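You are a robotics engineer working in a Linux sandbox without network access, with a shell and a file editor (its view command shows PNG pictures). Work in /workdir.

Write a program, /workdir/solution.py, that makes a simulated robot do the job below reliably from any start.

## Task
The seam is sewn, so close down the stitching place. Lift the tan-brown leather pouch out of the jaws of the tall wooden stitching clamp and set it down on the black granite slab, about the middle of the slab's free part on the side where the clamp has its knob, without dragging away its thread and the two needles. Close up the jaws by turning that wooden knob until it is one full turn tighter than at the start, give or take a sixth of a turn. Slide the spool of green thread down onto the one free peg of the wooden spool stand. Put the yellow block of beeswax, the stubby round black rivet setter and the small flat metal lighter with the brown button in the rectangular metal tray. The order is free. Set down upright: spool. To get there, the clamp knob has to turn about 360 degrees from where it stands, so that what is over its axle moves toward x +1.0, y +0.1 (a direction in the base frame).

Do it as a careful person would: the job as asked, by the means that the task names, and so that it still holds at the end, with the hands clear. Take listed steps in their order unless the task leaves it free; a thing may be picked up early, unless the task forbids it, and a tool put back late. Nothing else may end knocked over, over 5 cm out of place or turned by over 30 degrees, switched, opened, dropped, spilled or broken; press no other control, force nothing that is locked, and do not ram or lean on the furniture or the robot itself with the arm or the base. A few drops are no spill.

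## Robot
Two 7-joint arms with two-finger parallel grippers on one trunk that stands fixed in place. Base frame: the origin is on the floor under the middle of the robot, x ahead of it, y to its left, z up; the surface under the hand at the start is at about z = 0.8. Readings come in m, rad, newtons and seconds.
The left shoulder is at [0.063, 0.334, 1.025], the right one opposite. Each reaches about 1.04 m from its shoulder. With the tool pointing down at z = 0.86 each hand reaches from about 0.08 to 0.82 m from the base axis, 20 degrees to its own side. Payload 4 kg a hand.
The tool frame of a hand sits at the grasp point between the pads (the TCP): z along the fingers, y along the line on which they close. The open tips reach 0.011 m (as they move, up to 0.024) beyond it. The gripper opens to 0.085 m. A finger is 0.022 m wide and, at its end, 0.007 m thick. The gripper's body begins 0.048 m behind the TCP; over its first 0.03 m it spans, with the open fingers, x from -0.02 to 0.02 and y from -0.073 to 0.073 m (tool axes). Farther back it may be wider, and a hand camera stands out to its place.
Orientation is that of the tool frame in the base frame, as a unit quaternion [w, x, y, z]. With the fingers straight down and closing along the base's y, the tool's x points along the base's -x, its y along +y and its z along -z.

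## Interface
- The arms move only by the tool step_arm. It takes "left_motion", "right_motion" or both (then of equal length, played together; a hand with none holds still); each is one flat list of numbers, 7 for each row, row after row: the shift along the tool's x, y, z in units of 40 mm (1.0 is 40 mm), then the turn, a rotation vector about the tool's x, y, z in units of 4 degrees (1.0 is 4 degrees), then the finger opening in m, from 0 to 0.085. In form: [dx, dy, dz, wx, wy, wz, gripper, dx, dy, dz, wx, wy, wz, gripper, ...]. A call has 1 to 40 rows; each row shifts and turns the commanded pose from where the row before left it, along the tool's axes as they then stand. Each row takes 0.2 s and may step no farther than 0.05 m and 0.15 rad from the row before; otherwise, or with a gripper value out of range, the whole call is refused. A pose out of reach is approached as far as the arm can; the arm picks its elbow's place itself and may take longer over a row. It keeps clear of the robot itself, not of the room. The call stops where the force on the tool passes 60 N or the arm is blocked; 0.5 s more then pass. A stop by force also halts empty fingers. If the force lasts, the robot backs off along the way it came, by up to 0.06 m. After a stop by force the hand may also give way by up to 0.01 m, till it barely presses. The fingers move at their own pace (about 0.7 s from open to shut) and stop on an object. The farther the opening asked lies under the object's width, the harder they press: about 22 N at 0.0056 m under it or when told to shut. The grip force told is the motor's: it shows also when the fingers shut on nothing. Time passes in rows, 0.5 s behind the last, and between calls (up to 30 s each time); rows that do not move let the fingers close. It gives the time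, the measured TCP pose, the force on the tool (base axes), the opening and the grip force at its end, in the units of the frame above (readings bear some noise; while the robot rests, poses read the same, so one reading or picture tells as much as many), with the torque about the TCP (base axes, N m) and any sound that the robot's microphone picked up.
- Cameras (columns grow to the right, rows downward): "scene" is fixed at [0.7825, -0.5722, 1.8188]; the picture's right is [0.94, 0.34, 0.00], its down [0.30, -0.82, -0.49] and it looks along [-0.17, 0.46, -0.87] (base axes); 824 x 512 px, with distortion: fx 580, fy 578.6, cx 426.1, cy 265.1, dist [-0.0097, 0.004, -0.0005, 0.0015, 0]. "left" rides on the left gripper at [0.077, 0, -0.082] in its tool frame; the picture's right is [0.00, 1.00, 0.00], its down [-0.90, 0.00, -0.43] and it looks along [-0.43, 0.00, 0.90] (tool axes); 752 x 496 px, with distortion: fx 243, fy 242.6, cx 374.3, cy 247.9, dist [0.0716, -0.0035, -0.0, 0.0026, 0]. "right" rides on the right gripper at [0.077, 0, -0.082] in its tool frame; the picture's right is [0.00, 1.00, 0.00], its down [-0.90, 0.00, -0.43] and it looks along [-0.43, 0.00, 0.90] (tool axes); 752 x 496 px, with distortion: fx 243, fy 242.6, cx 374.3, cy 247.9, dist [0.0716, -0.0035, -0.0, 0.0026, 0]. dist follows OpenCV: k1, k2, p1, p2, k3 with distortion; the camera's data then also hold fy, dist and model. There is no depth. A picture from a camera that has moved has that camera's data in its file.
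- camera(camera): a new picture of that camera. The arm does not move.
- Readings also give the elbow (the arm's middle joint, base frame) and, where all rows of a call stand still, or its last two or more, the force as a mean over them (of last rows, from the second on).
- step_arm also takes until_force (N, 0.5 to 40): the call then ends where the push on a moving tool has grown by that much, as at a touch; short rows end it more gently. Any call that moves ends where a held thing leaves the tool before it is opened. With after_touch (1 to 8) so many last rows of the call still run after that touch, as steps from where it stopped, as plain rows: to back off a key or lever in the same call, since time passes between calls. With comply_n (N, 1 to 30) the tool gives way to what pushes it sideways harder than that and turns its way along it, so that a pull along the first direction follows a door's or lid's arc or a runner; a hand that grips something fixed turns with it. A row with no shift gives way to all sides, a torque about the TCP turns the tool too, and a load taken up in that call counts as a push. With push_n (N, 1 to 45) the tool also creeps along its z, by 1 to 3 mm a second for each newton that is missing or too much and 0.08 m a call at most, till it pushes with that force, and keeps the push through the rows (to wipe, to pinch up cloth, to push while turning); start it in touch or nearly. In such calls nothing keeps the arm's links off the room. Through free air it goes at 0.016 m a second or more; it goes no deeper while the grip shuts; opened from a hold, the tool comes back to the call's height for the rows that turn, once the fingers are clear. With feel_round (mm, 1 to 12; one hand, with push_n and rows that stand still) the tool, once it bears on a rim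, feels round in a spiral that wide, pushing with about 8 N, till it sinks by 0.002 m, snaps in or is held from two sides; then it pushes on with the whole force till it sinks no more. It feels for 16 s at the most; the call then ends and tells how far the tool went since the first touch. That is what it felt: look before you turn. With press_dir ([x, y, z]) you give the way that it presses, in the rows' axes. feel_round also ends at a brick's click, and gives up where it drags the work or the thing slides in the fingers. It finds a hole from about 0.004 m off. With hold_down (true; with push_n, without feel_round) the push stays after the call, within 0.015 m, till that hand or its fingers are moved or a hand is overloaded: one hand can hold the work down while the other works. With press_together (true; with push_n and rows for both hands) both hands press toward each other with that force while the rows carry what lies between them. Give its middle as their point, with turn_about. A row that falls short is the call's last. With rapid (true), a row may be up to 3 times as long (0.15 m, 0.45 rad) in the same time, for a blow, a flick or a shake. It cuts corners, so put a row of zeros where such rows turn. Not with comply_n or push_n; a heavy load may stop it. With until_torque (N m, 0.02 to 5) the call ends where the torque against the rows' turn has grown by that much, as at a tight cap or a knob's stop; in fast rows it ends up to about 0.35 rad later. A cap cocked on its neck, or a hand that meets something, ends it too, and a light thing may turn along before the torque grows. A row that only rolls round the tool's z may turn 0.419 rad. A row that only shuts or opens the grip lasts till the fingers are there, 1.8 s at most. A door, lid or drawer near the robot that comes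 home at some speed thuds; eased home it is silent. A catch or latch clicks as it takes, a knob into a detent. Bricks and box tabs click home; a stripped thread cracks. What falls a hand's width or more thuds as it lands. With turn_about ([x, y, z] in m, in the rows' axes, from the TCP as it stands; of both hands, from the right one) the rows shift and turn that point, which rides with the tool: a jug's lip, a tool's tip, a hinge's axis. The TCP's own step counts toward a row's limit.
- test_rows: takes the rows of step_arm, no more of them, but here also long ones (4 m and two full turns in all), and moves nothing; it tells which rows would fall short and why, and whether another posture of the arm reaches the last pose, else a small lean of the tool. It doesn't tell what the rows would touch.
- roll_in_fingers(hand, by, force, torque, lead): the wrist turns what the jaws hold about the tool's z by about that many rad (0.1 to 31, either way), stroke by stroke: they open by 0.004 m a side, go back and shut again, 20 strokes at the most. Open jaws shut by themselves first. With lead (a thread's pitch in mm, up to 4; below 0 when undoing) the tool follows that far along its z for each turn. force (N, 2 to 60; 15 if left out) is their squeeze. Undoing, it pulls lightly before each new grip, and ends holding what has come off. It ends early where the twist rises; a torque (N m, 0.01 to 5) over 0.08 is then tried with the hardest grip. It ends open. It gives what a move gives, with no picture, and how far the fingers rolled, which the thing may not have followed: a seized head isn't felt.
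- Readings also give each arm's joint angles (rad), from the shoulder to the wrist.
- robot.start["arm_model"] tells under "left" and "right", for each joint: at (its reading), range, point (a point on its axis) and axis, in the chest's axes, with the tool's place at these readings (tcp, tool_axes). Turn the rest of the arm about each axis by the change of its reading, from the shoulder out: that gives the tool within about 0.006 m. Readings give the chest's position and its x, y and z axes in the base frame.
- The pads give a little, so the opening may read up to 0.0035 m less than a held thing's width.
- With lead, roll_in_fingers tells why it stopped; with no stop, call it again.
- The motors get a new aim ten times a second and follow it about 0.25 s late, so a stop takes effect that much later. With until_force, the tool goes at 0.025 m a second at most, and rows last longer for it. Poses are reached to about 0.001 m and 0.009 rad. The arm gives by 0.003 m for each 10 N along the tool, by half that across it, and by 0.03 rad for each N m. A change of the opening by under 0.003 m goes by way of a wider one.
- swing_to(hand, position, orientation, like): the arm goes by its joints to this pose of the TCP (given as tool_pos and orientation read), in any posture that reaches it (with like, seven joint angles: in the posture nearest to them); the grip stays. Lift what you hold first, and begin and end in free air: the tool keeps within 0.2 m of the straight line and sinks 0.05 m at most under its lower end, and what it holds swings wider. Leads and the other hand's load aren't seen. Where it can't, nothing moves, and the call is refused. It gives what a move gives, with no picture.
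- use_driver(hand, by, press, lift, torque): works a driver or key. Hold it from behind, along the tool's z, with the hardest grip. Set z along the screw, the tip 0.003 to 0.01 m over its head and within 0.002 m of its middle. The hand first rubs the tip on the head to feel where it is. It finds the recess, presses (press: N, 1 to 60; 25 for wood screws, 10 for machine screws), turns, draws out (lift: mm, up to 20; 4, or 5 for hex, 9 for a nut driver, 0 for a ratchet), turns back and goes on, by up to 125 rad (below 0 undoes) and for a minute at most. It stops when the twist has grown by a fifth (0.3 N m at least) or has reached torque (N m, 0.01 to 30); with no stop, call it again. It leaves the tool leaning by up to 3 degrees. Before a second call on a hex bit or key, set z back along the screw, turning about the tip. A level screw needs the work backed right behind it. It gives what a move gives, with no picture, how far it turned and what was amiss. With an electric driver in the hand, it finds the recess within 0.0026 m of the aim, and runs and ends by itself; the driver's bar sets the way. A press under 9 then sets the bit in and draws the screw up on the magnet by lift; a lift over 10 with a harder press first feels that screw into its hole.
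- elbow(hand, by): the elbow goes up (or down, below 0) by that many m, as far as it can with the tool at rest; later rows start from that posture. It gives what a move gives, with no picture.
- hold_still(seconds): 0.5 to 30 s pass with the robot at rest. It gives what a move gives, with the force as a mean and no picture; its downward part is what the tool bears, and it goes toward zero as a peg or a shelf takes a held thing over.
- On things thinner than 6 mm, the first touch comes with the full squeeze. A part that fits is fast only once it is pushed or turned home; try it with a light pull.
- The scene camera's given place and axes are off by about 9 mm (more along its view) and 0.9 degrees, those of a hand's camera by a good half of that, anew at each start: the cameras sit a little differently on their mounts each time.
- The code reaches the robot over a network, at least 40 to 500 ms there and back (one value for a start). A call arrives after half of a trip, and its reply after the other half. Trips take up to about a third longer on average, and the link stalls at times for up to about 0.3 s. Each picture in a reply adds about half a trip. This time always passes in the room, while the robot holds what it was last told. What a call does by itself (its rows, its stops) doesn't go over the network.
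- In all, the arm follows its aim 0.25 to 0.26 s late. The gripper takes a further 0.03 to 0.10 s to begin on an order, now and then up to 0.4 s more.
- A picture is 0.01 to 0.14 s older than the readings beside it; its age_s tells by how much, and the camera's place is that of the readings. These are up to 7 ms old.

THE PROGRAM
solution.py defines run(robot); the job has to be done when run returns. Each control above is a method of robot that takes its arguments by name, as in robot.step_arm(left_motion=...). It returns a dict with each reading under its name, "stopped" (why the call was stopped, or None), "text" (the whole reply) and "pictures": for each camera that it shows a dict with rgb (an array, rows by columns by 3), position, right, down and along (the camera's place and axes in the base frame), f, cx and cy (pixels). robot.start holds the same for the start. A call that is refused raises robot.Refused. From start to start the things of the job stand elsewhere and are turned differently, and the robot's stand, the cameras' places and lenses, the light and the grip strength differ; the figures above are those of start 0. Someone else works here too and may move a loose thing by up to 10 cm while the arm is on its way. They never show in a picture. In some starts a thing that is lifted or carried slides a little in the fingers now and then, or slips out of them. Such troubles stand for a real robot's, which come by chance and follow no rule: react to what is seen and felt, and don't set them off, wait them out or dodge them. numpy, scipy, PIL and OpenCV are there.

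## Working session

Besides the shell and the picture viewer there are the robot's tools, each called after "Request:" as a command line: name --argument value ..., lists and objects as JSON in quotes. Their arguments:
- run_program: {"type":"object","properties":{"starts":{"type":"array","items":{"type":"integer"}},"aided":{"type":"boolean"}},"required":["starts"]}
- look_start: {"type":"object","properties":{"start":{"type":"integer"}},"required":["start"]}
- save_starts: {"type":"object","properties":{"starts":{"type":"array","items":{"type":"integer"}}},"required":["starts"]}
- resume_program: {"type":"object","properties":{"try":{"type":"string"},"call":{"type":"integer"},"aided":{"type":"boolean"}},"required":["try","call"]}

Start 0 reads:
clock: 0.0
left_tool_pos: [0.3685, 0.0744, 1.171]
left_orientation: [0.001, 0.001, 1.0, 0.0]
left_force: [0.7, -0.1, -0.2]
left_moment: [-0.01, -0.04, -0.03]
left_width: 0.0851
left_grasp_force: 0.1
left_joint angles: [0.674, 0.215, -0.019, 1.215, 0.005, 1.712, 2.45]
left_elbow: [0.1338, 0.2792, 1.4345]
right_tool_pos: [0.3129, -0.2091, 1.213]
right_orientation: [0.001, 0.0, 1.0, 0.0]
right_force: [-1.1, 0.6, -0.4]
right_moment: [-0.05, -0.01, 0.02]
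right_width: 0.0851
right_grasp_force: 0.0
right_joint angles: [1.457, -0.133, 0.857, 1.401, 0.103, 1.824, 2.562]
right_elbow: [0.0619, -0.3797, 1.4423]
chest position: [0.0001, 0.0001, 1.0248]
chest axes: [[1.0, -0.0002, 0.0], [0.0002, 1.0, 0.0], [0.0, 0.0, 1.0]]
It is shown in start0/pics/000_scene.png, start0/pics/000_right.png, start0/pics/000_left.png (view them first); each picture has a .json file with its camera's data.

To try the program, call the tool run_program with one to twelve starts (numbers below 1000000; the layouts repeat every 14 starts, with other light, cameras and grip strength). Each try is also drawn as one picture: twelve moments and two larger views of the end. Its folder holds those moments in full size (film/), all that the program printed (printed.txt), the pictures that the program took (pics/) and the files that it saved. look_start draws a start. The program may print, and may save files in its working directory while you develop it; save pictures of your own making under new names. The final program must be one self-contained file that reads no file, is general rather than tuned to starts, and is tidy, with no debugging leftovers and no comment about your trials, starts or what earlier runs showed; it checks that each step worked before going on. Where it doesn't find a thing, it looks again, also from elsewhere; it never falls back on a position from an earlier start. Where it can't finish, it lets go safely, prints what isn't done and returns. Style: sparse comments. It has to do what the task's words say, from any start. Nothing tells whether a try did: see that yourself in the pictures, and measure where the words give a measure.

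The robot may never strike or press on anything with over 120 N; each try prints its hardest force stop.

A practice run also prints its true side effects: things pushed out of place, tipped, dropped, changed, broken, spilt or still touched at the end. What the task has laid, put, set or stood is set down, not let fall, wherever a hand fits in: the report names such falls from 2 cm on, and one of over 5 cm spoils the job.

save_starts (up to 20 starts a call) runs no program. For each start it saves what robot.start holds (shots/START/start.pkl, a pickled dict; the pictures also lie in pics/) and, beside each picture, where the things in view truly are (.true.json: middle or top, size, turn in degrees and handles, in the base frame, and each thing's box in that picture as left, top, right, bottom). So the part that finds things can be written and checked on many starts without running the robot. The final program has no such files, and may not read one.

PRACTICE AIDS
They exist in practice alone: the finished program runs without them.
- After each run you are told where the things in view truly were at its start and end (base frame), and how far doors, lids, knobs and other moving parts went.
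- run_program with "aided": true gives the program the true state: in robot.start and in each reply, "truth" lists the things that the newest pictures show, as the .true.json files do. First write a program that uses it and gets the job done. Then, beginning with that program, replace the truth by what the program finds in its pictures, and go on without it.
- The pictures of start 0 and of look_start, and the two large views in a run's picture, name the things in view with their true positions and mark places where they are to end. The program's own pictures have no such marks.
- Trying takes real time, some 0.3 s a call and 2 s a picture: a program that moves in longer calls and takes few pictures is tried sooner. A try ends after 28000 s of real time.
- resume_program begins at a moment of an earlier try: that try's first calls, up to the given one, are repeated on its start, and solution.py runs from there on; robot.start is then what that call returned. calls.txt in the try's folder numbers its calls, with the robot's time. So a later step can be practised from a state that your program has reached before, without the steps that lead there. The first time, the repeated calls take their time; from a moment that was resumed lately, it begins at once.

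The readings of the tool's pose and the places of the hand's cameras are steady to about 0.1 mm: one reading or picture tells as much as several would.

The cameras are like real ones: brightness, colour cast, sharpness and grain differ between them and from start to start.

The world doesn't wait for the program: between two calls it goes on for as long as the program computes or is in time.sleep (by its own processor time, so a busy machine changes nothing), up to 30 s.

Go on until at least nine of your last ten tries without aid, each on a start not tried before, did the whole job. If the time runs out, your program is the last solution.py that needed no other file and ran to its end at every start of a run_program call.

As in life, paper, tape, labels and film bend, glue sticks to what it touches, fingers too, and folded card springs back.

```bash
cd /workdir; ls -laR . | head -50; cat start0/pics/*.json; nproc; free -g; python3 -V; pip list 2>/dev/null
```

```text
.:
total 16
drwxr-xr-x  4 agent agent 4096 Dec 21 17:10 .
drwxr-xr-x 22 root  root  4096 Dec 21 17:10 ..
drwxr-xr-x  2 agent agent 4096 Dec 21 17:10 pics
drwxr-xr-x  3 agent agent 4096 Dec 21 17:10 start0

./pics:
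total 8
drwxr-xr-x 2 agent agent 4096 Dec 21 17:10 .
drwxr-xr-x 4 agent agent 4096 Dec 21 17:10 ..

./start0:
total 12
drwxr-xr-x 3 agent agent 4096 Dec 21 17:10 .
drwxr-xr-x 4 agent agent 4096 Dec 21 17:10 ..
drwxr-xr-x 2 agent agent 4096 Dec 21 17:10 pics

./start0/pics:
total 1448
drwxr-xr-x 2 agent agent   4096 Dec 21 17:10 .
drwxr-xr-x 3 agent agent   4096 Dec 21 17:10 ..
-rw-r--r-- 1 agent agent    272 Jan  1  1970 000_left.json
-rw-r--r-- 1 agent agent 455129 Jan  1  1970 000_left.png
-rw-r--r-- 1 agent agent    271 Jan  1  1970 000_right.json
-rw-r--r-- 1 agent agent 444708 Jan  1  1970 000_right.png
-rw-r--r-- 1 agent agent    272 Jan  1  1970 000_scene.json
-rw-r--r-- 1 agent agent 553871 Jan  1  1970 000_scene.png
{"position": [0.2916, 0.0743, 1.2541], "right": [0.0027, 1.0, 0.0003], "down": [0.9021, -0.0026, 0.4317], "along": [0.4317, -0.0009, -0.9021], "f": 243.0, "cx": 374.3, "cy": 247.9, "fy": 242.6, "dist": [0.0716, -0.0035, -0.0, 0.0026, 0], "model": "radial", "age_s": 0.055}{"position": [0.2374, -0.2093, 1.2952], "right": [0.002, 1.0, 0.0013], "down": [0.9021, -0.0024, 0.4315], "along": [0.4315, 0.0003, -0.9021], "f": 243.0, "cx": 374.3, "cy": 247.9, "fy": 242.6, "dist": [0.0716, -0.0035, -0.0, 0.0026, 0], "model": "radial", "age_s": 0.044}{"position": [0.7825, -0.5722, 1.8188], "right": [0.939, 0.3438, 0.0], "down": [0.2988, -0.8162, -0.4945], "along": [-0.17, 0.4644, -0.8692], "f": 580.0, "cx": 426.1, "cy": 265.1, "fy": 578.6, "dist": [-0.0097, 0.004, -0.0005, 0.0015, 0], "model": "radial", "age_s": 0.05}2
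               total        used        free      shared  buff/cache   available
Mem:               3           0           3           0           0           3
Swap:              0           0           0
Python 3.13.15
```

View /workdir/start0/pics/000_scene.png

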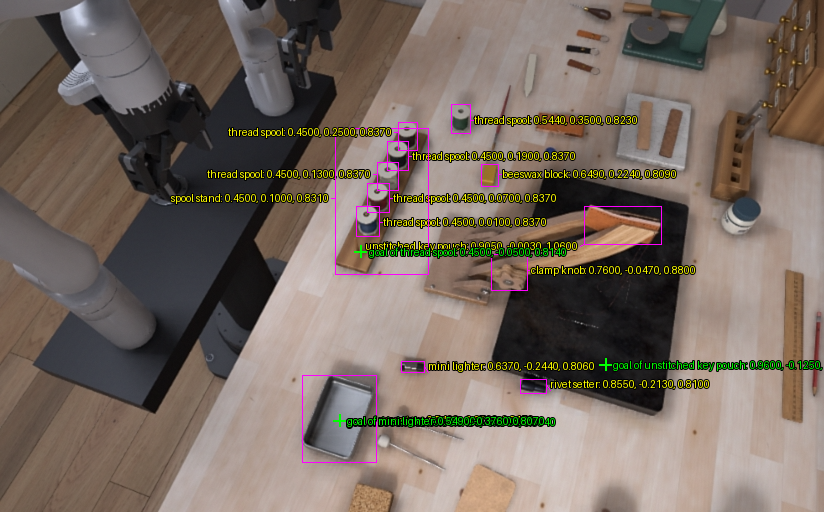

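View /workdir/start0/pics/000_left.png

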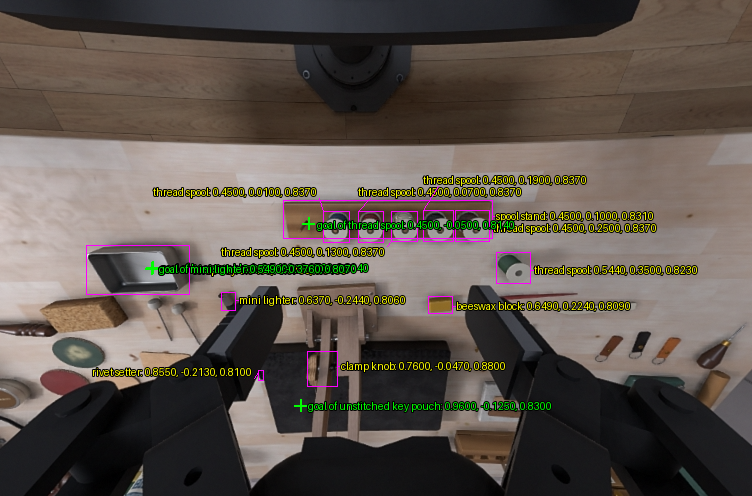

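View /workdir/start0/pics/000_right.png

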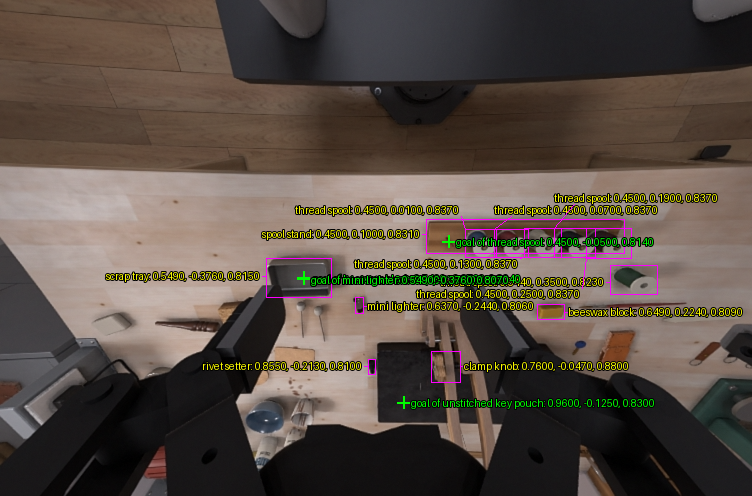

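Request:
save_starts --starts '[0,1,2,3,4,5,6,7,8,9,10,11,12,13]'

```text
shots/0: start.pkl, pics/000_scene.true.json, pics/000_right.true.json, pics/000_left.true.json
shots/1: start.pkl, pics/000_scene.true.json, pics/000_right.true.json, pics/000_left.true.json
shots/2: start.pkl, pics/000_scene.true.json, pics/000_right.true.json, pics/000_left.true.json
shots/3: start.pkl, pics/000_scene.true.json, pics/000_right.true.json, pics/000_left.true.json
shots/4: start.pkl, pics/000_scene.true.json, pics/000_right.true.json, pics/000_left.true.json
shots/5: start.pkl, pics/000_scene.true.json, pics/000_right.true.json, pics/000_left.true.json
shots/6: start.pkl, pics/000_scene.true.json, pics/000_right.true.json, pics/000_left.true.json
shots/7: start.pkl, pics/000_scene.true.json, pics/000_right.true.json, pics/000_left.true.json
shots/8: start.pkl, pics/000_scene.true.json, pics/000_right.true.json, pics/000_left.true.json
shots/9: start.pkl, pics/000_scene.true.json, pics/000_right.true.json, pics/000_left.true.json
shots/10: start.pkl, pics/000_scene.true.json, pics/000_right.true.json, pics/000_left.true.json
shots/11: start.pkl, pics/000_scene.true.json, pics/000_right.true.json, pics/000_left.true.json
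shots/12: start.pkl, pics/000_scene.true.json, pics/000_right.true.json, pics/000_left.true.json
shots/13: start.pkl, pics/000_scene.true.json, pics/000_right.true.json, pics/000_left.true.json
```

```bash
cd /workdir; ls -R shots/0; cat shots/0/pics/000_scene.true.json; echo; python3 -c "
import pickle
d=pickle.load(open('shots/0/start.pkl','rb'))
for k,v in d.items():
    if k=='pictures':
        for c,p in v.items(): print(c,{a:(b if a!='rgb' else b.shape) for a,b in p.items()})
    else: print(k,repr(v))
"; python3 -c "import numpy,scipy,cv2,PIL;print(numpy.__version__,scipy.__version__,cv2.__version__,PIL.__version__)"; python3 -c "import matplotlib"; python3 -c "import sklearn";  python3 -c "import torch"; which gcc
```

```text
shots/0:
pics
start.pkl

shots/0/pics:
000_left.json
000_left.png
000_left.true.json
000_right.json
000_right.png
000_right.true.json
000_scene.json
000_scene.png
000_scene.true.json
{"time_s": 0.0, "things": [{"name": "unstitched key pouch", "centre": [0.905, -0.003, 1.06], "size": [0.014, 0.108, 0.052], "yaw": -87.0, "tilt": 0, "foot_top_z": [1.034, 1.086], "box": [584, 206, 661, 244]}, {"name": "granite slab east end", "top": [0.96, -0.125, 0.83], "size": [0.13, 0.19], "yaw": -90.0}, {"name": "clamp knob", "centre": [0.76, -0.047, 0.88], "handles": [[0.76, -0.052, 0.88]], "moves": "turns", "axis": [0.06, -1.0, 0.0], "pivot": [0.76, -0.051, 0.88], "now": 0.0, "shut_open": [-660.0, 1800.0], "box": [491, 254, 527, 290]}, {"name": "thread spool", "centre": [0.544, 0.35, 0.823], "size": [0.041, 0.041, 0.047], "yaw": 22.0, "tilt": 0, "foot_top_z": [0.8, 0.847], "box": [451, 104, 470, 133]}, {"name": "sixth spool peg", "top": [0.45, -0.05, 0.814], "size": [0.048, 0.048], "yaw": -90.0}, {"name": "beeswax block", "centre": [0.649, 0.224, 0.809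], "size": [0.05, 0.03, 0.018], "yaw": -83.0, "tilt": 0, "foot_top_z": [0.8, 0.818], "box": [481, 164, 498, 186]}, {"name": "scrap tray", "top": [0.549, -0.376, 0.804], "size": [0.124, 0.084], "yaw": -88.0}, {"name": "rivet setter", "centre": [0.855, -0.213, 0.81], "size": [0.02, 0.02, 0.044], "yaw": -85.0, "tilt": 90, "foot_top_z": [0.798, 0.821], "box": [520, 379, 546, 393]}, {"name": "scrap tray", "centre": [0.549, -0.376, 0.815], "size": [0.13, 0.09, 0.03], "yaw": -88.0, "tilt": 0, "foot_top_z": [0.8, 0.83], "box": [302, 375, 376, 462]}, {"name": "mini lighter", "centre": [0.637, -0.244, 0.806], "size": [0.015, 0.041, 0.013], "yaw": 100.0, "tilt": 0, "foot_top_z": [0.8, 0.813], "box": [401, 361, 424, 372]}, {"name": "thread spool", "centre": [0.45, 0.07, 0.837], "size": [0.041, 0.041, 0.047], "yaw": -30.0, "tilt": 0, "foot_top_z": [0.814, 0.861], "box": [367, 183, 389, 212]}, {"name": "thread spool", "centre": [0.45, 0.13, 0.837], "size": [0.041, 0.041, 0.047], "yaw": -50.0, "tilt": 0, "foot_top_z": [0.814, 0.861], "box": [377, 162, 398, 190]}, {"name": "thread spool", "centre": [0.45, 0.01, 0.837], "size": [0.041, 0.041, 0.047], "yaw": -10.0, "tilt": 0, "foot_top_z": [0.814, 0.861], "box": [356, 206, 379, 236]}, {"name": "thread spool", "centre": [0.45, 0.19, 0.837], "size": [0.041, 0.041, 0.047], "yaw": -70.0, "tilt": 0, "foot_top_z": [0.814, 0.861], "box": [387, 141, 408, 170]}, {"name": "spool stand", "centre": [0.45, 0.1, 0.831], "size": [0.38, 0.07, 0.062], "yaw": -90.0, "tilt": 0, "foot_top_z": [0.8, 0.862], "box": [335, 128, 428, 274]}, {"name": "thread spool", "centre": [0.45, 0.25, 0.837], "size": [0.041, 0.041, 0.047], "yaw": -90.0, "tilt": 0, "foot_top_z": [0.814, 0.861], "box": [398, 122, 417, 150]}]}
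stopped None
text 'clock: 0.0\nleft_tool_pos: [0.3685, 0.0744, 1.171]\nleft_orientation: [0.001, 0.001, 1.0, 0.0]\nleft_force: [0.7, -0.1, -0.2]\nleft_moment: [-0.01, -0.04, -0.03]\nleft_width: 0.0851\nleft_grasp_force: 0.1\nleft_joint angles: [0.674, 0.215, -0.019, 1.215, 0.005, 1.712, 2.45]\nleft_elbow: [0.1338, 0.2792, 1.4345]\nright_tool_pos: [0.3129, -0.2091, 1.213]\nright_orientation: [0.001, 0.0, 1.0, 0.0]\nright_force: [-1.1, 0.6, -0.4]\nright_moment: [-0.05, -0.01, 0.02]\nright_width: 0.0851\nright_grasp_force: 0.0\nright_joint angles: [1.457, -0.133, 0.857, 1.401, 0.103, 1.824, 2.562]\nright_elbow: [0.0619, -0.3797, 1.4423]\nchest position: [0.0001, 0.0001, 1.0248]\nchest axes: [[1.0, -0.0002, 0.0], [0.0002, 1.0, 0.0], [0.0, 0.0, 1.0]]'
clock 0.0
left_tool_pos [0.3685, 0.0744, 1.171]
left_orientation [0.001, 0.001, 1.0, 0.0]
left_force [0.7, -0.1, -0.2]
left_moment [-0.01, -0.04, -0.03]
left_width 0.0851
left_grasp_force 0.1
left_joint angles [0.674, 0.215, -0.019, 1.215, 0.005, 1.712, 2.45]
left_elbow [0.1338, 0.2792, 1.4345]
right_tool_pos [0.3129, -0.2091, 1.213]
right_orientation [0.001, 0.0, 1.0, 0.0]
right_force [-1.1, 0.6, -0.4]
right_moment [-0.05, -0.01, 0.02]
right_width 0.0851
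right_grasp_force 0.0
right_joint angles [1.457, -0.133, 0.857, 1.401, 0.103, 1.824, 2.562]
right_elbow [0.0619, -0.3797, 1.4423]
chest position [0.0001, 0.0001, 1.0248]
chest axes [[1.0, -0.0002, 0.0], [0.0002, 1.0, 0.0], [0.0, 0.0, 1.0]]
scene {'position': array([ 0.7825, -0.5722,  1.8188]), 'right': array([0.939 , 0.3438, 0.    ]), 'down': array([ 0.2988, -0.8162, -0.4945]), 'along': array([-0.17  ,  0.4644, -0.8692]), 'f': 580.0, 'cx': 426.1, 'cy': 265.1, 'fy': 578.6, 'dist': array([-0.0097,  0.004 , -0.0005,  0.0015,  0.    ]), 'model': 'radial', 'age_s': 0.05, 'rgb': (512, 824, 3)}
right {'position': array([ 0.2374, -0.2093,  1.2952]), 'right': array([0.002 , 1.    , 0.0013]), 'down': array([ 0.9021, -0.0024,  0.4315]), 'along': array([ 4.315e-01,  3.000e-04, -9.021e-01]), 'f': 243.0, 'cx': 374.3, 'cy': 247.9, 'fy': 242.6, 'dist': array([ 0.0716, -0.0035, -0.    ,  0.0026,  0.    ]), 'model': 'radial', 'age_s': 0.044, 'rgb': (496, 752, 3)}
left {'position': array([0.2916, 0.0743, 1.2541]), 'right': array([2.7e-03, 1.0e+00, 3.0e-04]), 'down': array([ 0.9021, -0.0026,  0.4317]), 'along': array([ 4.317e-01, -9.000e-04, -9.021e-01]), 'f': 243.0, 'cx': 374.3, 'cy': 247.9, 'fy': 242.6, 'dist': array([ 0.0716, -0.0035, -0.    ,  0.0026,  0.    ]), 'model': 'radial', 'age_s': 0.055, 'rgb': (496, 752, 3)}
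arm_model {'left': {'at': [0.67422, 0.21433, -0.01972, 1.21388, 0.00506, 1.71269, 2.44992], 'range': [[-3.05433, 3.05433], [-2.19911, 2.19911], [-3.05433, 3.05433], [0.03491, 2.53073], [-3.05433, 3.05433], [-2.04204, 2.04204], [-3.05433, 3.05433]], 'point': [[0.06, 0.33, -0.1284], [0.0634, 0.3342, 0.0], [0.1023, 0.3112, 0.2056], [0.1332, 0.2784, 0.4112], [0.2879, 0.1417, 0.4408], [0.3684, 0.0746, 0.4558], [0.3685, 0.0745, 0.2884]], 'axis': [[0.0, 0.0, -1.0], [0.6243, 0.7812, 0.0], [0.1662, -0.1328, 0.9771], [0.6392, 0.769, -0.0042], [0.7616, -0.6323, 0.142], [0.6386, 0.7695, 0.0008], [0.001, 0.0002, -1.0]], 'slides': [False, False, False, False, False, False, False], 'tcp': [0.3686, 0.0745, 0.1463], 'tool_axes': [[-1.0, 0.001, -0.001], [0.001, 1.0, 0.0002], [0.001, 0.0002, -1.0]]}, 'right': {'at': [1.45718, -0.13195, 0.85748, 1.40115, 0.1028, 1.82457, 2.56302], 'range': [[-3.05433, 3.05433], [-2.19911, 2.19911], [-3.05433, 3.05433], [0.03491, 2.53073], [-3.05433, 3.05433], [-2.04204, 2.04204], [-3.05433, 3.05433]], 'point': [[0.06, -0.33, -0.1284], [0.0653, -0.3306, 0.0], [0.0685, -0.3588, 0.2086], [0.0618, -0.3811, 0.4177], [0.2271, -0.2657, 0.471], [0.3129, -0.2096, 0.4977], [0.3129, -0.2093, 0.3302]], 'axis': [[0.0, 0.0, 1.0], [-0.9935, 0.1134, 0.0], [0.0149, 0.1307, -0.9913], [-0.5651, 0.819, 0.0995], [-0.8105, -0.5286, -0.2523], [-0.5463, 0.8376, 0.0002], [-0.0009, -0.0008, 1.0]], 'slides': [False, False, False, False, False, False, False], 'tcp': [0.3131, -0.2092, 0.1882], 'tool_axes': [[-1.0, 0.0006, -0.0009], [0.0006, 1.0, 0.0008], [0.0009, 0.0008, -1.0]]}}
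2.3.5 1.16.1 4.12.0 12.3.0Traceback (most recent call last):
  File "<string>", line 1, in <module>
    import matplotlib
ModuleNotFoundError: No module named 'matplotlib'
Traceback (most recent call last):
  File "<string>", line 1, in <module>
    import sklearn
ModuleNotFoundError: No module named 'sklearn'
Traceback (most recent call last):
  File "<string>", line 1, in <module>
    import torch
ModuleNotFoundError: No module named 'torch'
which: no gcc in (/usr/local/sbin:/usr/local/bin:/usr/sbin:/usr/bin:/sbin:/bin)
```

View /workdir/shots/0/pics/000_scene.png

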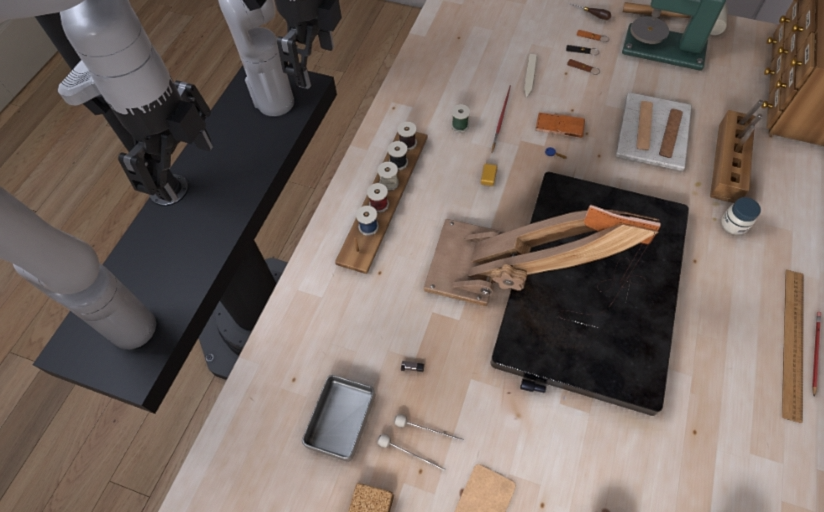

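```bash
cd /workdir; mkdir -p tmp; cat > tmp/m.py <<'E'
import cv2,numpy as np,json
for k in range(0,14,4):
    ims=[cv2.imread(f'shots/{i}/pics/000_scene.png') for i in range(k,min(k+4,14))]
    ims=[cv2.resize(i,(824,512)) for i in ims]
    while len(ims)<4: ims.append(ims[0]*0)
    cv2.imwrite(f'tmp/m{k}.png',np.vstack([np.hstack(ims[:2]),np.hstack(ims[2:])]))
for i in range(14):
    T={}
    for c in ['scene','left','right']:
        for t in json.load(open(f'shots/{i}/pics/000_{c}.true.json'))['things']:
            T[(t['name'],tuple(t.get('centre',t.get('top'))))]=t
    print('---',i, json.load(open(f'shots/{i}/pics/000_scene.json'))['position'])
    for k,t in sorted(T.items()):
        if t['name']=='thread spool' and t['foot_top_z'][0]-min(u['foot_top_z'][0] for u in T.values() if u['name']=='spool stand')>0.01: continue
        if t['name']=='scrap tray' and 'top' in t: continue
        print('  ',t['name'][:14],k[1],t.get('size') if i<2 else '',t.get('yaw'),t.get('tilt'),t.get('axis',''),t.get('now',''))
E
python3 tmp/m.py
```

```text
--- 0 [0.7825, -0.5722, 1.8188]
   beeswax block (0.649, 0.224, 0.809) [0.05, 0.03, 0.018] -83.0 0  
   clamp knob (0.76, -0.047, 0.88) None None None [0.06, -1.0, 0.0] 0.0
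   granite slab e (0.96, -0.125, 0.83) [0.13, 0.19] -90.0 None  
   mini lighter (0.637, -0.244, 0.806) [0.015, 0.041, 0.013] 100.0 0  
   rivet setter (0.855, -0.213, 0.81) [0.02, 0.02, 0.044] -85.0 90  
   scrap tray (0.549, -0.376, 0.815) [0.13, 0.09, 0.03] -88.0 0  
   sixth spool pe (0.45, -0.05, 0.814) [0.048, 0.048] -90.0 None  
   spool stand (0.45, 0.1, 0.831) [0.38, 0.07, 0.062] -90.0 0  
   thread spool (0.544, 0.35, 0.823) [0.041, 0.041, 0.047] 22.0 0  
   unstitched key (0.905, -0.003, 1.06) [0.014, 0.108, 0.052] -87.0 0  
--- 1 [0.7764, -0.489, 1.8191]
   beeswax block (0.646, 0.358, 0.809) [0.05, 0.03, 0.018] 131.0 0  
   clamp knob (0.71, 0.103, 0.88) None None None [0.06, -1.0, 0.0] 0.0
   granite slab e (0.91, 0.025, 0.83) [0.13, 0.19] -90.0 None  
   lighter button (0.338, -0.094, 0.806) None None None [0.86, -0.51, 0.0] -0.0
   mini lighter (0.356, -0.097, 0.806) [0.015, 0.041, 0.013] 60.0 0  
   rivet setter (0.805, -0.063, 0.81) [0.02, 0.02, 0.044] -85.0 90  
   scrap tray (0.42, -0.277, 0.815) [0.13, 0.09, 0.03] 166.0 0  
   sixth spool pe (0.4, 0.1, 0.814) [0.048, 0.048] -90.0 None  
   spool stand (0.4, 0.25, 0.831) [0.38, 0.07, 0.062] -90.0 0  
   thread spool (0.523, 0.276, 0.823) [0.041, 0.041, 0.047] 69.0 0  
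   unstitched key (0.855, 0.147, 1.06) [0.014, 0.108, 0.052] -87.0 0  
--- 2 [0.9022, -0.7427, 1.5441]
   beeswax block (0.445, 0.229, 0.809)  173.0 0  
   clamp knob (0.61, 0.003, 0.88)  None None [0.06, -1.0, 0.0] 0.0
   granite slab e (0.81, -0.075, 0.83)  -90.0 None  
   lighter button (0.307, -0.073, 0.806)  None None [0.99, 0.13, 0.0] -0.0
   mini lighter (0.323, -0.064, 0.806)  97.0 0  
   rivet setter (0.705, -0.163, 0.81)  -85.0 90  
   scrap tray (0.249, -0.294, 0.815)  63.0 0  
   sixth spool pe (0.3, 0.0, 0.814)  -90.0 None  
   spool stand (0.3, 0.15, 0.831)  -90.0 0  
   thread spool (0.384, 0.11, 0.823)  -72.0 0  
   unstitched key (0.755, 0.047, 1.06)  -87.0 0  
--- 3 [0.6849, -0.8381, 1.5503]
   beeswax block (0.419, 0.22, 0.809)  -94.0 0  
   clamp knob (0.66, -0.047, 0.88)  None None [0.06, -1.0, 0.0] 0.0
   granite slab e (0.86, -0.125, 0.83)  -90.0 None  
   mini lighter (0.478, -0.027, 0.806)  169.0 0  
   rivet setter (0.755, -0.213, 0.81)  -85.0 90  
   scrap tray (0.291, -0.201, 0.815)  -48.0 0  
   sixth spool pe (0.35, -0.05, 0.814)  -90.0 None  
   spool stand (0.35, 0.1, 0.831)  -90.0 0  
   thread spool (0.437, 0.114, 0.823)  -169.0 0  
   unstitched key (0.805, -0.003, 1.06)  -87.0 0  
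--- 4 [0.3676, -0.6384, 1.6181]
   beeswax block (0.422, 0.645, 0.809)  -143.0 0  
   clamp knob (0.61, 0.303, 0.88)  None None [0.06, -1.0, 0.0] 0.0
   granite slab e (0.81, 0.225, 0.83)  -90.0 None  
   mini lighter (0.383, 0.291, 0.806)  104.0 0  
   rivet setter (0.705, 0.137, 0.81)  -85.0 90  
   scrap tray (0.237, -0.06, 0.815)  5.0 0  
   sixth spool pe (0.3, 0.3, 0.814)  -90.0 None  
   spool stand (0.3, 0.45, 0.831)  -90.0 0  
   thread spool (0.32, 0.691, 0.823)  -21.0 0  
   unstitched key (0.756, 0.347, 1.06)  -87.0 0  
   wool dauber (0.552, 0.006, 0.807)  120.0 95  
--- 5 [1.0351, -0.4769, 1.5885]
   beeswax block (0.428, 0.479, 0.809)  -19.0 0  
   clamp knob (0.61, 0.203, 0.88)  None None [0.06, -1.0, 0.0] 0.0
   granite slab e (0.81, 0.125, 0.83)  -90.0 None  
   mini lighter (0.335, -0.105, 0.806)  -34.0 0  
   moving jaw (0.659, 0.223, 0.935)  None None [0.06, -1.0, 0.0] 0.0
   rivet setter (0.705, 0.037, 0.81)  -85.0 90  
   scrap tray (0.357, -0.223, 0.815)  -120.0 0  
   sixth spool pe (0.3, 0.2, 0.814)  -90.0 None  Traceback (most recent call last):
  File "/workdir/tmp/m.py", line 14, in <module>
    if t['name']=='thread spool' and t['foot_top_z'][0]-min(u['foot_top_z'][0] for u in T.values() if u['name']=='spool stand')>0.01: continue
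                                                        ~~~^^^^^^^^^^^^^^^^^^^^^^^^^^^^^^^^^^^^^^^^^^^^^^^^^^^^^^^^^^^^^^^^^^^^
ValueError: min() iterable argument is empty
```

View /workdir/tmp/m0.png

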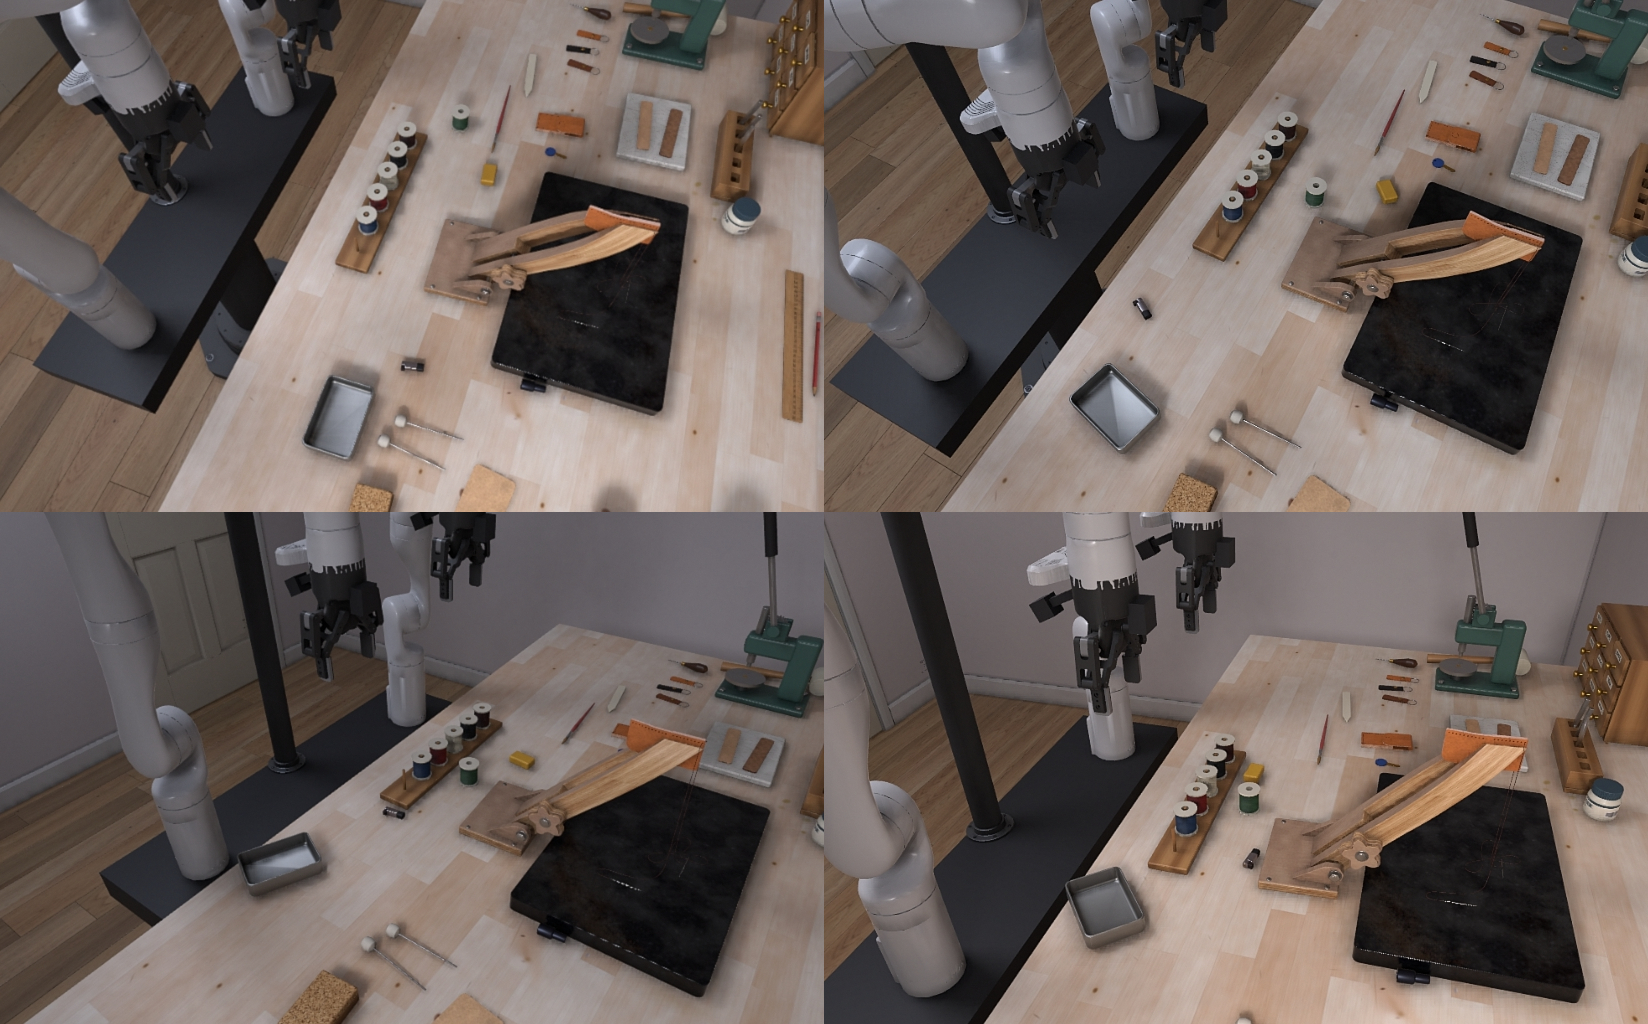

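View /workdir/tmp/m4.png

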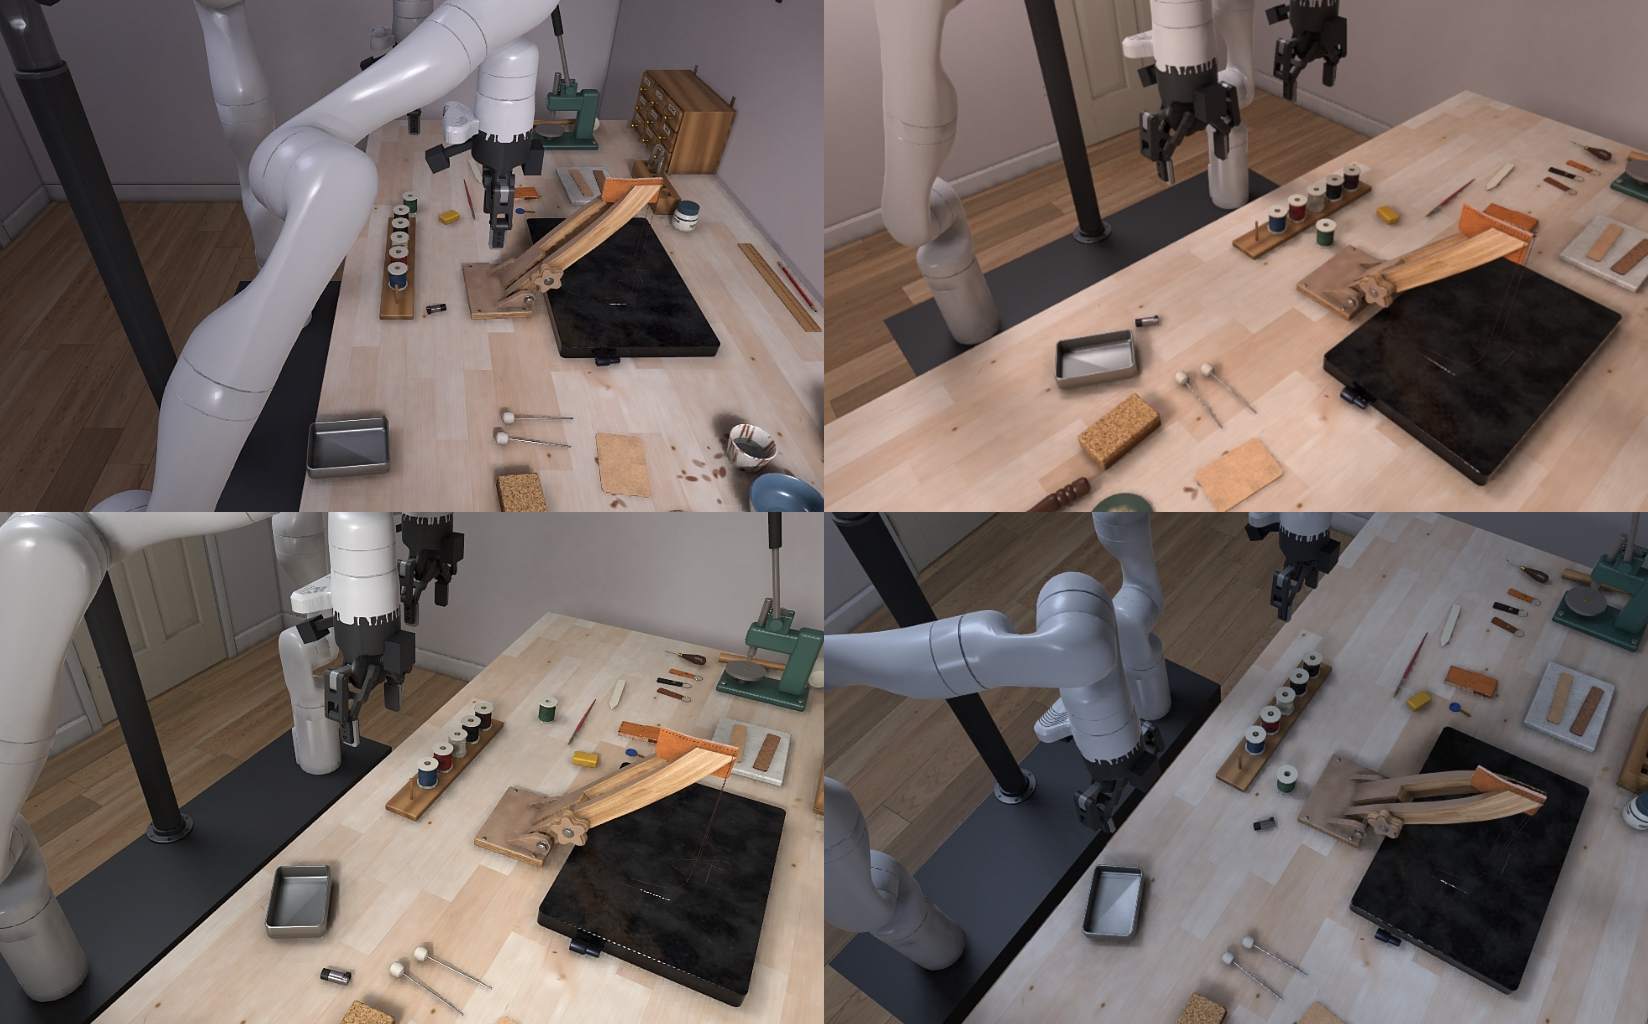

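View /workdir/tmp/m8.png

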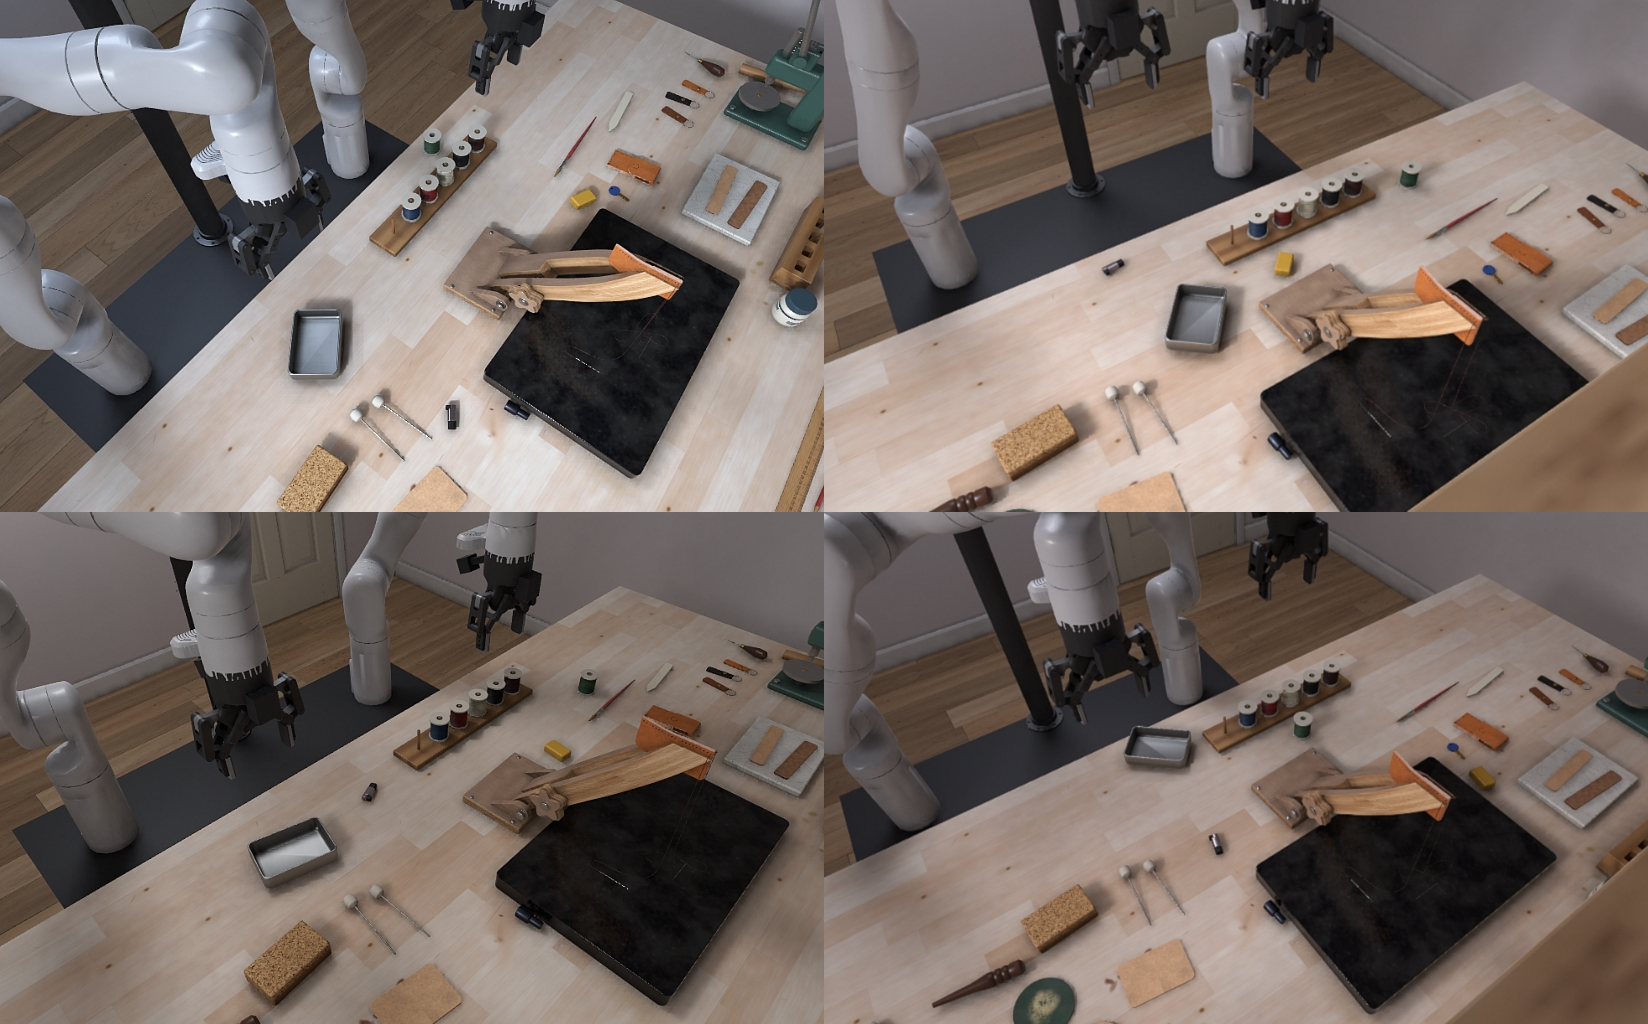

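```bash
cd /workdir; cat > tmp/m.py <<'E'
import cv2,numpy as np,json,pickle
for i in range(14):
    T={}
    for c in ['scene','left','right']:
        for t in json.load(open(f'shots/{i}/pics/000_{c}.true.json'))['things']:
            T[(t['name'],tuple(t.get('centre',t.get('top'))))]=t
    d=pickle.load(open(f'shots/{i}/start.pkl','rb'))
    s=f"{i} L{d['left_tool_pos']} R{d['right_tool_pos']} ch{d['chest position']}\n    "
    for k,t in sorted(T.items()):
        if t['name']=='thread spool' and t['foot_top_z'][0]>0.81: continue
        if t['name']=='scrap tray' and 'top' in t: continue
        if t['name'][:5] in('grani','spool','light','movin','wool '): continue
        s+=f"{t['name'].split()[-1]} {k[1][0]:.3f},{k[1][1]:.3f} {t.get('yaw') or ''}; "
    print(s)
ims=[]
for i in (3,6,8,9):
    im=cv2.imread(f'shots/{i}/pics/000_scene.png')
    T=json.load(open(f'shots/{i}/pics/000_scene.true.json'))['things']
    b=[t for t in T if 'pouch' in t['name']][0]['box']
    x,y=b[2]+30,b[1]-15
    ims.append(cv2.resize(im[y:y+240,x-270:x],None,fx=3,fy=3,interpolation=cv2.INTER_CUBIC))
im=np.vstack([np.hstack(ims[:2]),np.hstack(ims[2:])])
cv2.imwrite('tmp/a.png',(255*(im/255)**0.7).astype(np.uint8))
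E
python3 tmp/m.py
```

```text
0 L[0.3685, 0.0744, 1.171] R[0.3129, -0.2091, 1.213] ch[0.0001, 0.0001, 1.0248]
    block 0.649,0.224 -83.0; knob 0.760,-0.047 ; lighter 0.637,-0.244 100.0; setter 0.855,-0.213 -85.0; tray 0.549,-0.376 -88.0; peg 0.450,-0.050 -90.0; spool 0.544,0.350 22.0; pouch 0.905,-0.003 -87.0; 
1 L[0.3441, 0.1516, 1.171] R[0.343, -0.1548, 1.1712] ch[0.0, 0.0001, 1.0248]
    block 0.646,0.358 131.0; knob 0.710,0.103 ; lighter 0.356,-0.097 60.0; setter 0.805,-0.063 -85.0; tray 0.420,-0.277 166.0; peg 0.400,0.100 -90.0; spool 0.523,0.276 69.0; pouch 0.855,0.147 -87.0; 
2 L[0.3595, 0.1109, 1.2057] R[0.3387, -0.1639, 1.1712] ch[-0.0002, -0.0, 1.0247]
    block 0.445,0.229 173.0; knob 0.610,0.003 ; lighter 0.323,-0.064 97.0; setter 0.705,-0.163 -85.0; tray 0.249,-0.294 63.0; peg 0.300,0.000 -90.0; spool 0.384,0.110 -72.0; pouch 0.755,0.047 -87.0; 
3 L[0.3593, 0.1119, 1.171] R[0.3398, -0.1618, 1.171] ch[0.0, 0.0002, 1.0249]
    block 0.419,0.220 -94.0; knob 0.660,-0.047 ; lighter 0.478,-0.027 169.0; setter 0.755,-0.213 -85.0; tray 0.291,-0.201 -48.0; peg 0.350,-0.050 -90.0; spool 0.437,0.114 -169.0; pouch 0.805,-0.003 -87.0; 
4 L[0.3391, 0.4248, 1.1712] R[0.4561, 0.0578, 1.171] ch[0.0, 0.0, 1.0247]
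    block 0.422,0.645 -143.0; knob 0.610,0.303 ; lighter 0.383,0.291 104.0; setter 0.705,0.137 -85.0; tray 0.237,-0.060 5.0; peg 0.300,0.300 -90.0; spool 0.320,0.691 -21.0; pouch 0.756,0.347 -87.0; 
5 L[0.3946, 0.2358, 1.1712] R[0.4567, -0.0552, 1.1715] ch[-0.0001, 0.0, 1.0249]
    block 0.428,0.479 -19.0; knob 0.610,0.203 ; lighter 0.335,-0.105 -34.0; setter 0.705,0.037 -85.0; tray 0.357,-0.223 -120.0; peg 0.300,0.200 -90.0; spool 0.392,0.312 -106.0; pouch 0.755,0.247 -87.0; 
6 L[0.3673, 0.2764, 1.1909] R[0.46, -0.0099, 1.1712] ch[-0.0, 0.0, 1.0248]
    block 0.589,0.552 12.0; knob 0.660,0.253 ; lighter 0.464,-0.142 -76.0; setter 0.755,0.087 -85.0; tray 0.334,-0.061 -57.0; peg 0.350,0.250 -90.0; spool 0.453,0.671 -31.0; pouch 0.805,0.297 -87.0; 
7 L[0.3785, 0.3899, 1.1708] R[0.3712, -0.0606, 1.1709] ch[0.0001, -0.0002, 1.0251]
    block 0.589,0.604 67.0; knob 0.660,0.253 ; lighter 0.456,0.168 -44.0; setter 0.755,0.087 -85.0; tray 0.309,-0.111 117.0; peg 0.350,0.250 -90.0; spool 0.447,0.269 176.0; pouch 0.805,0.297 -87.0; 
8 L[0.4013, 0.3665, 1.1709] R[0.3676, -0.0794, 1.1711] ch[0.0, -0.0002, 1.0246]
    block 0.570,0.518 65.0; knob 0.610,0.203 ; lighter 0.620,-0.040 36.0; setter 0.705,0.037 -85.0; tray 0.341,-0.082 -52.0; peg 0.300,0.200 -90.0; spool 0.219,0.442 132.0; pouch 0.755,0.247 -87.0; 
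9 L[0.4021, 0.223, 1.171] R[0.3744, -0.0376, 1.2277] ch[-0.0001, 0.0002, 1.0249]
    block 0.446,0.208 136.0; knob 0.660,0.153 ; lighter 0.276,-0.070 -174.0; setter 0.755,-0.013 -85.0; tray 0.477,0.000 141.0; peg 0.350,0.150 -90.0; spool 0.381,0.584 -46.0; pouch 0.805,0.197 -87.0; 
10 L[0.4689, 0.2747, 1.0905] R[0.4239, -0.1782, 1.0751] ch[-0.0002, 0.0003, 1.0247]
    block 0.550,0.402 174.0; knob 0.660,0.203 ; lighter 0.367,0.051 -155.0; setter 0.755,0.037 -85.0; block 0.555,-0.270 -85.0; tray 0.393,-0.143 75.0; peg 0.350,0.200 -90.0; spool 0.464,0.640 61.0; pouch 0.805,0.247 -87.0; 
11 L[0.3652, 0.4025, 1.171] R[0.4588, 0.0291, 1.171] ch[0.0001, -0.0001, 1.025]
    block 0.709,0.663 -11.0; knob 0.610,0.303 ; lighter 0.529,0.131 72.0; setter 0.705,0.137 -85.0; tray 0.254,0.158 -132.0; peg 0.300,0.300 -90.0; spool 0.388,0.446 -119.0; pouch 0.755,0.347 -87.0; 
12 L[0.3467, 0.5305, 1.1709] R[0.3319, -0.1774, 1.1987] ch[0.0, -0.0001, 1.0246]
    block 0.384,0.141 -166.0; folder 0.510,0.610 -82.0; knob 0.610,0.003 ; brush 0.480,0.450 -86.0; lighter 0.520,-0.103 150.0; setter 0.705,-0.163 -85.0; tray 0.293,-0.295 -83.0; peg 0.300,0.000 -90.0; spool 0.423,0.084 -83.0; pouch 0.755,0.047 -87.0; 
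13 L[0.3127, 0.209, 1.2155] R[0.3671, -0.0821, 1.1709] ch[-0.0, -0.0001, 1.0248]
    block 0.536,0.329 -144.0; knob 0.660,0.153 ; lighter 0.486,-0.059 12.0; setter 0.755,-0.013 -85.0; tray 0.360,-0.145 118.0; peg 0.350,0.150 -90.0; spool 0.386,0.563 177.0; pouch 0.805,0.197 -87.0; 
```

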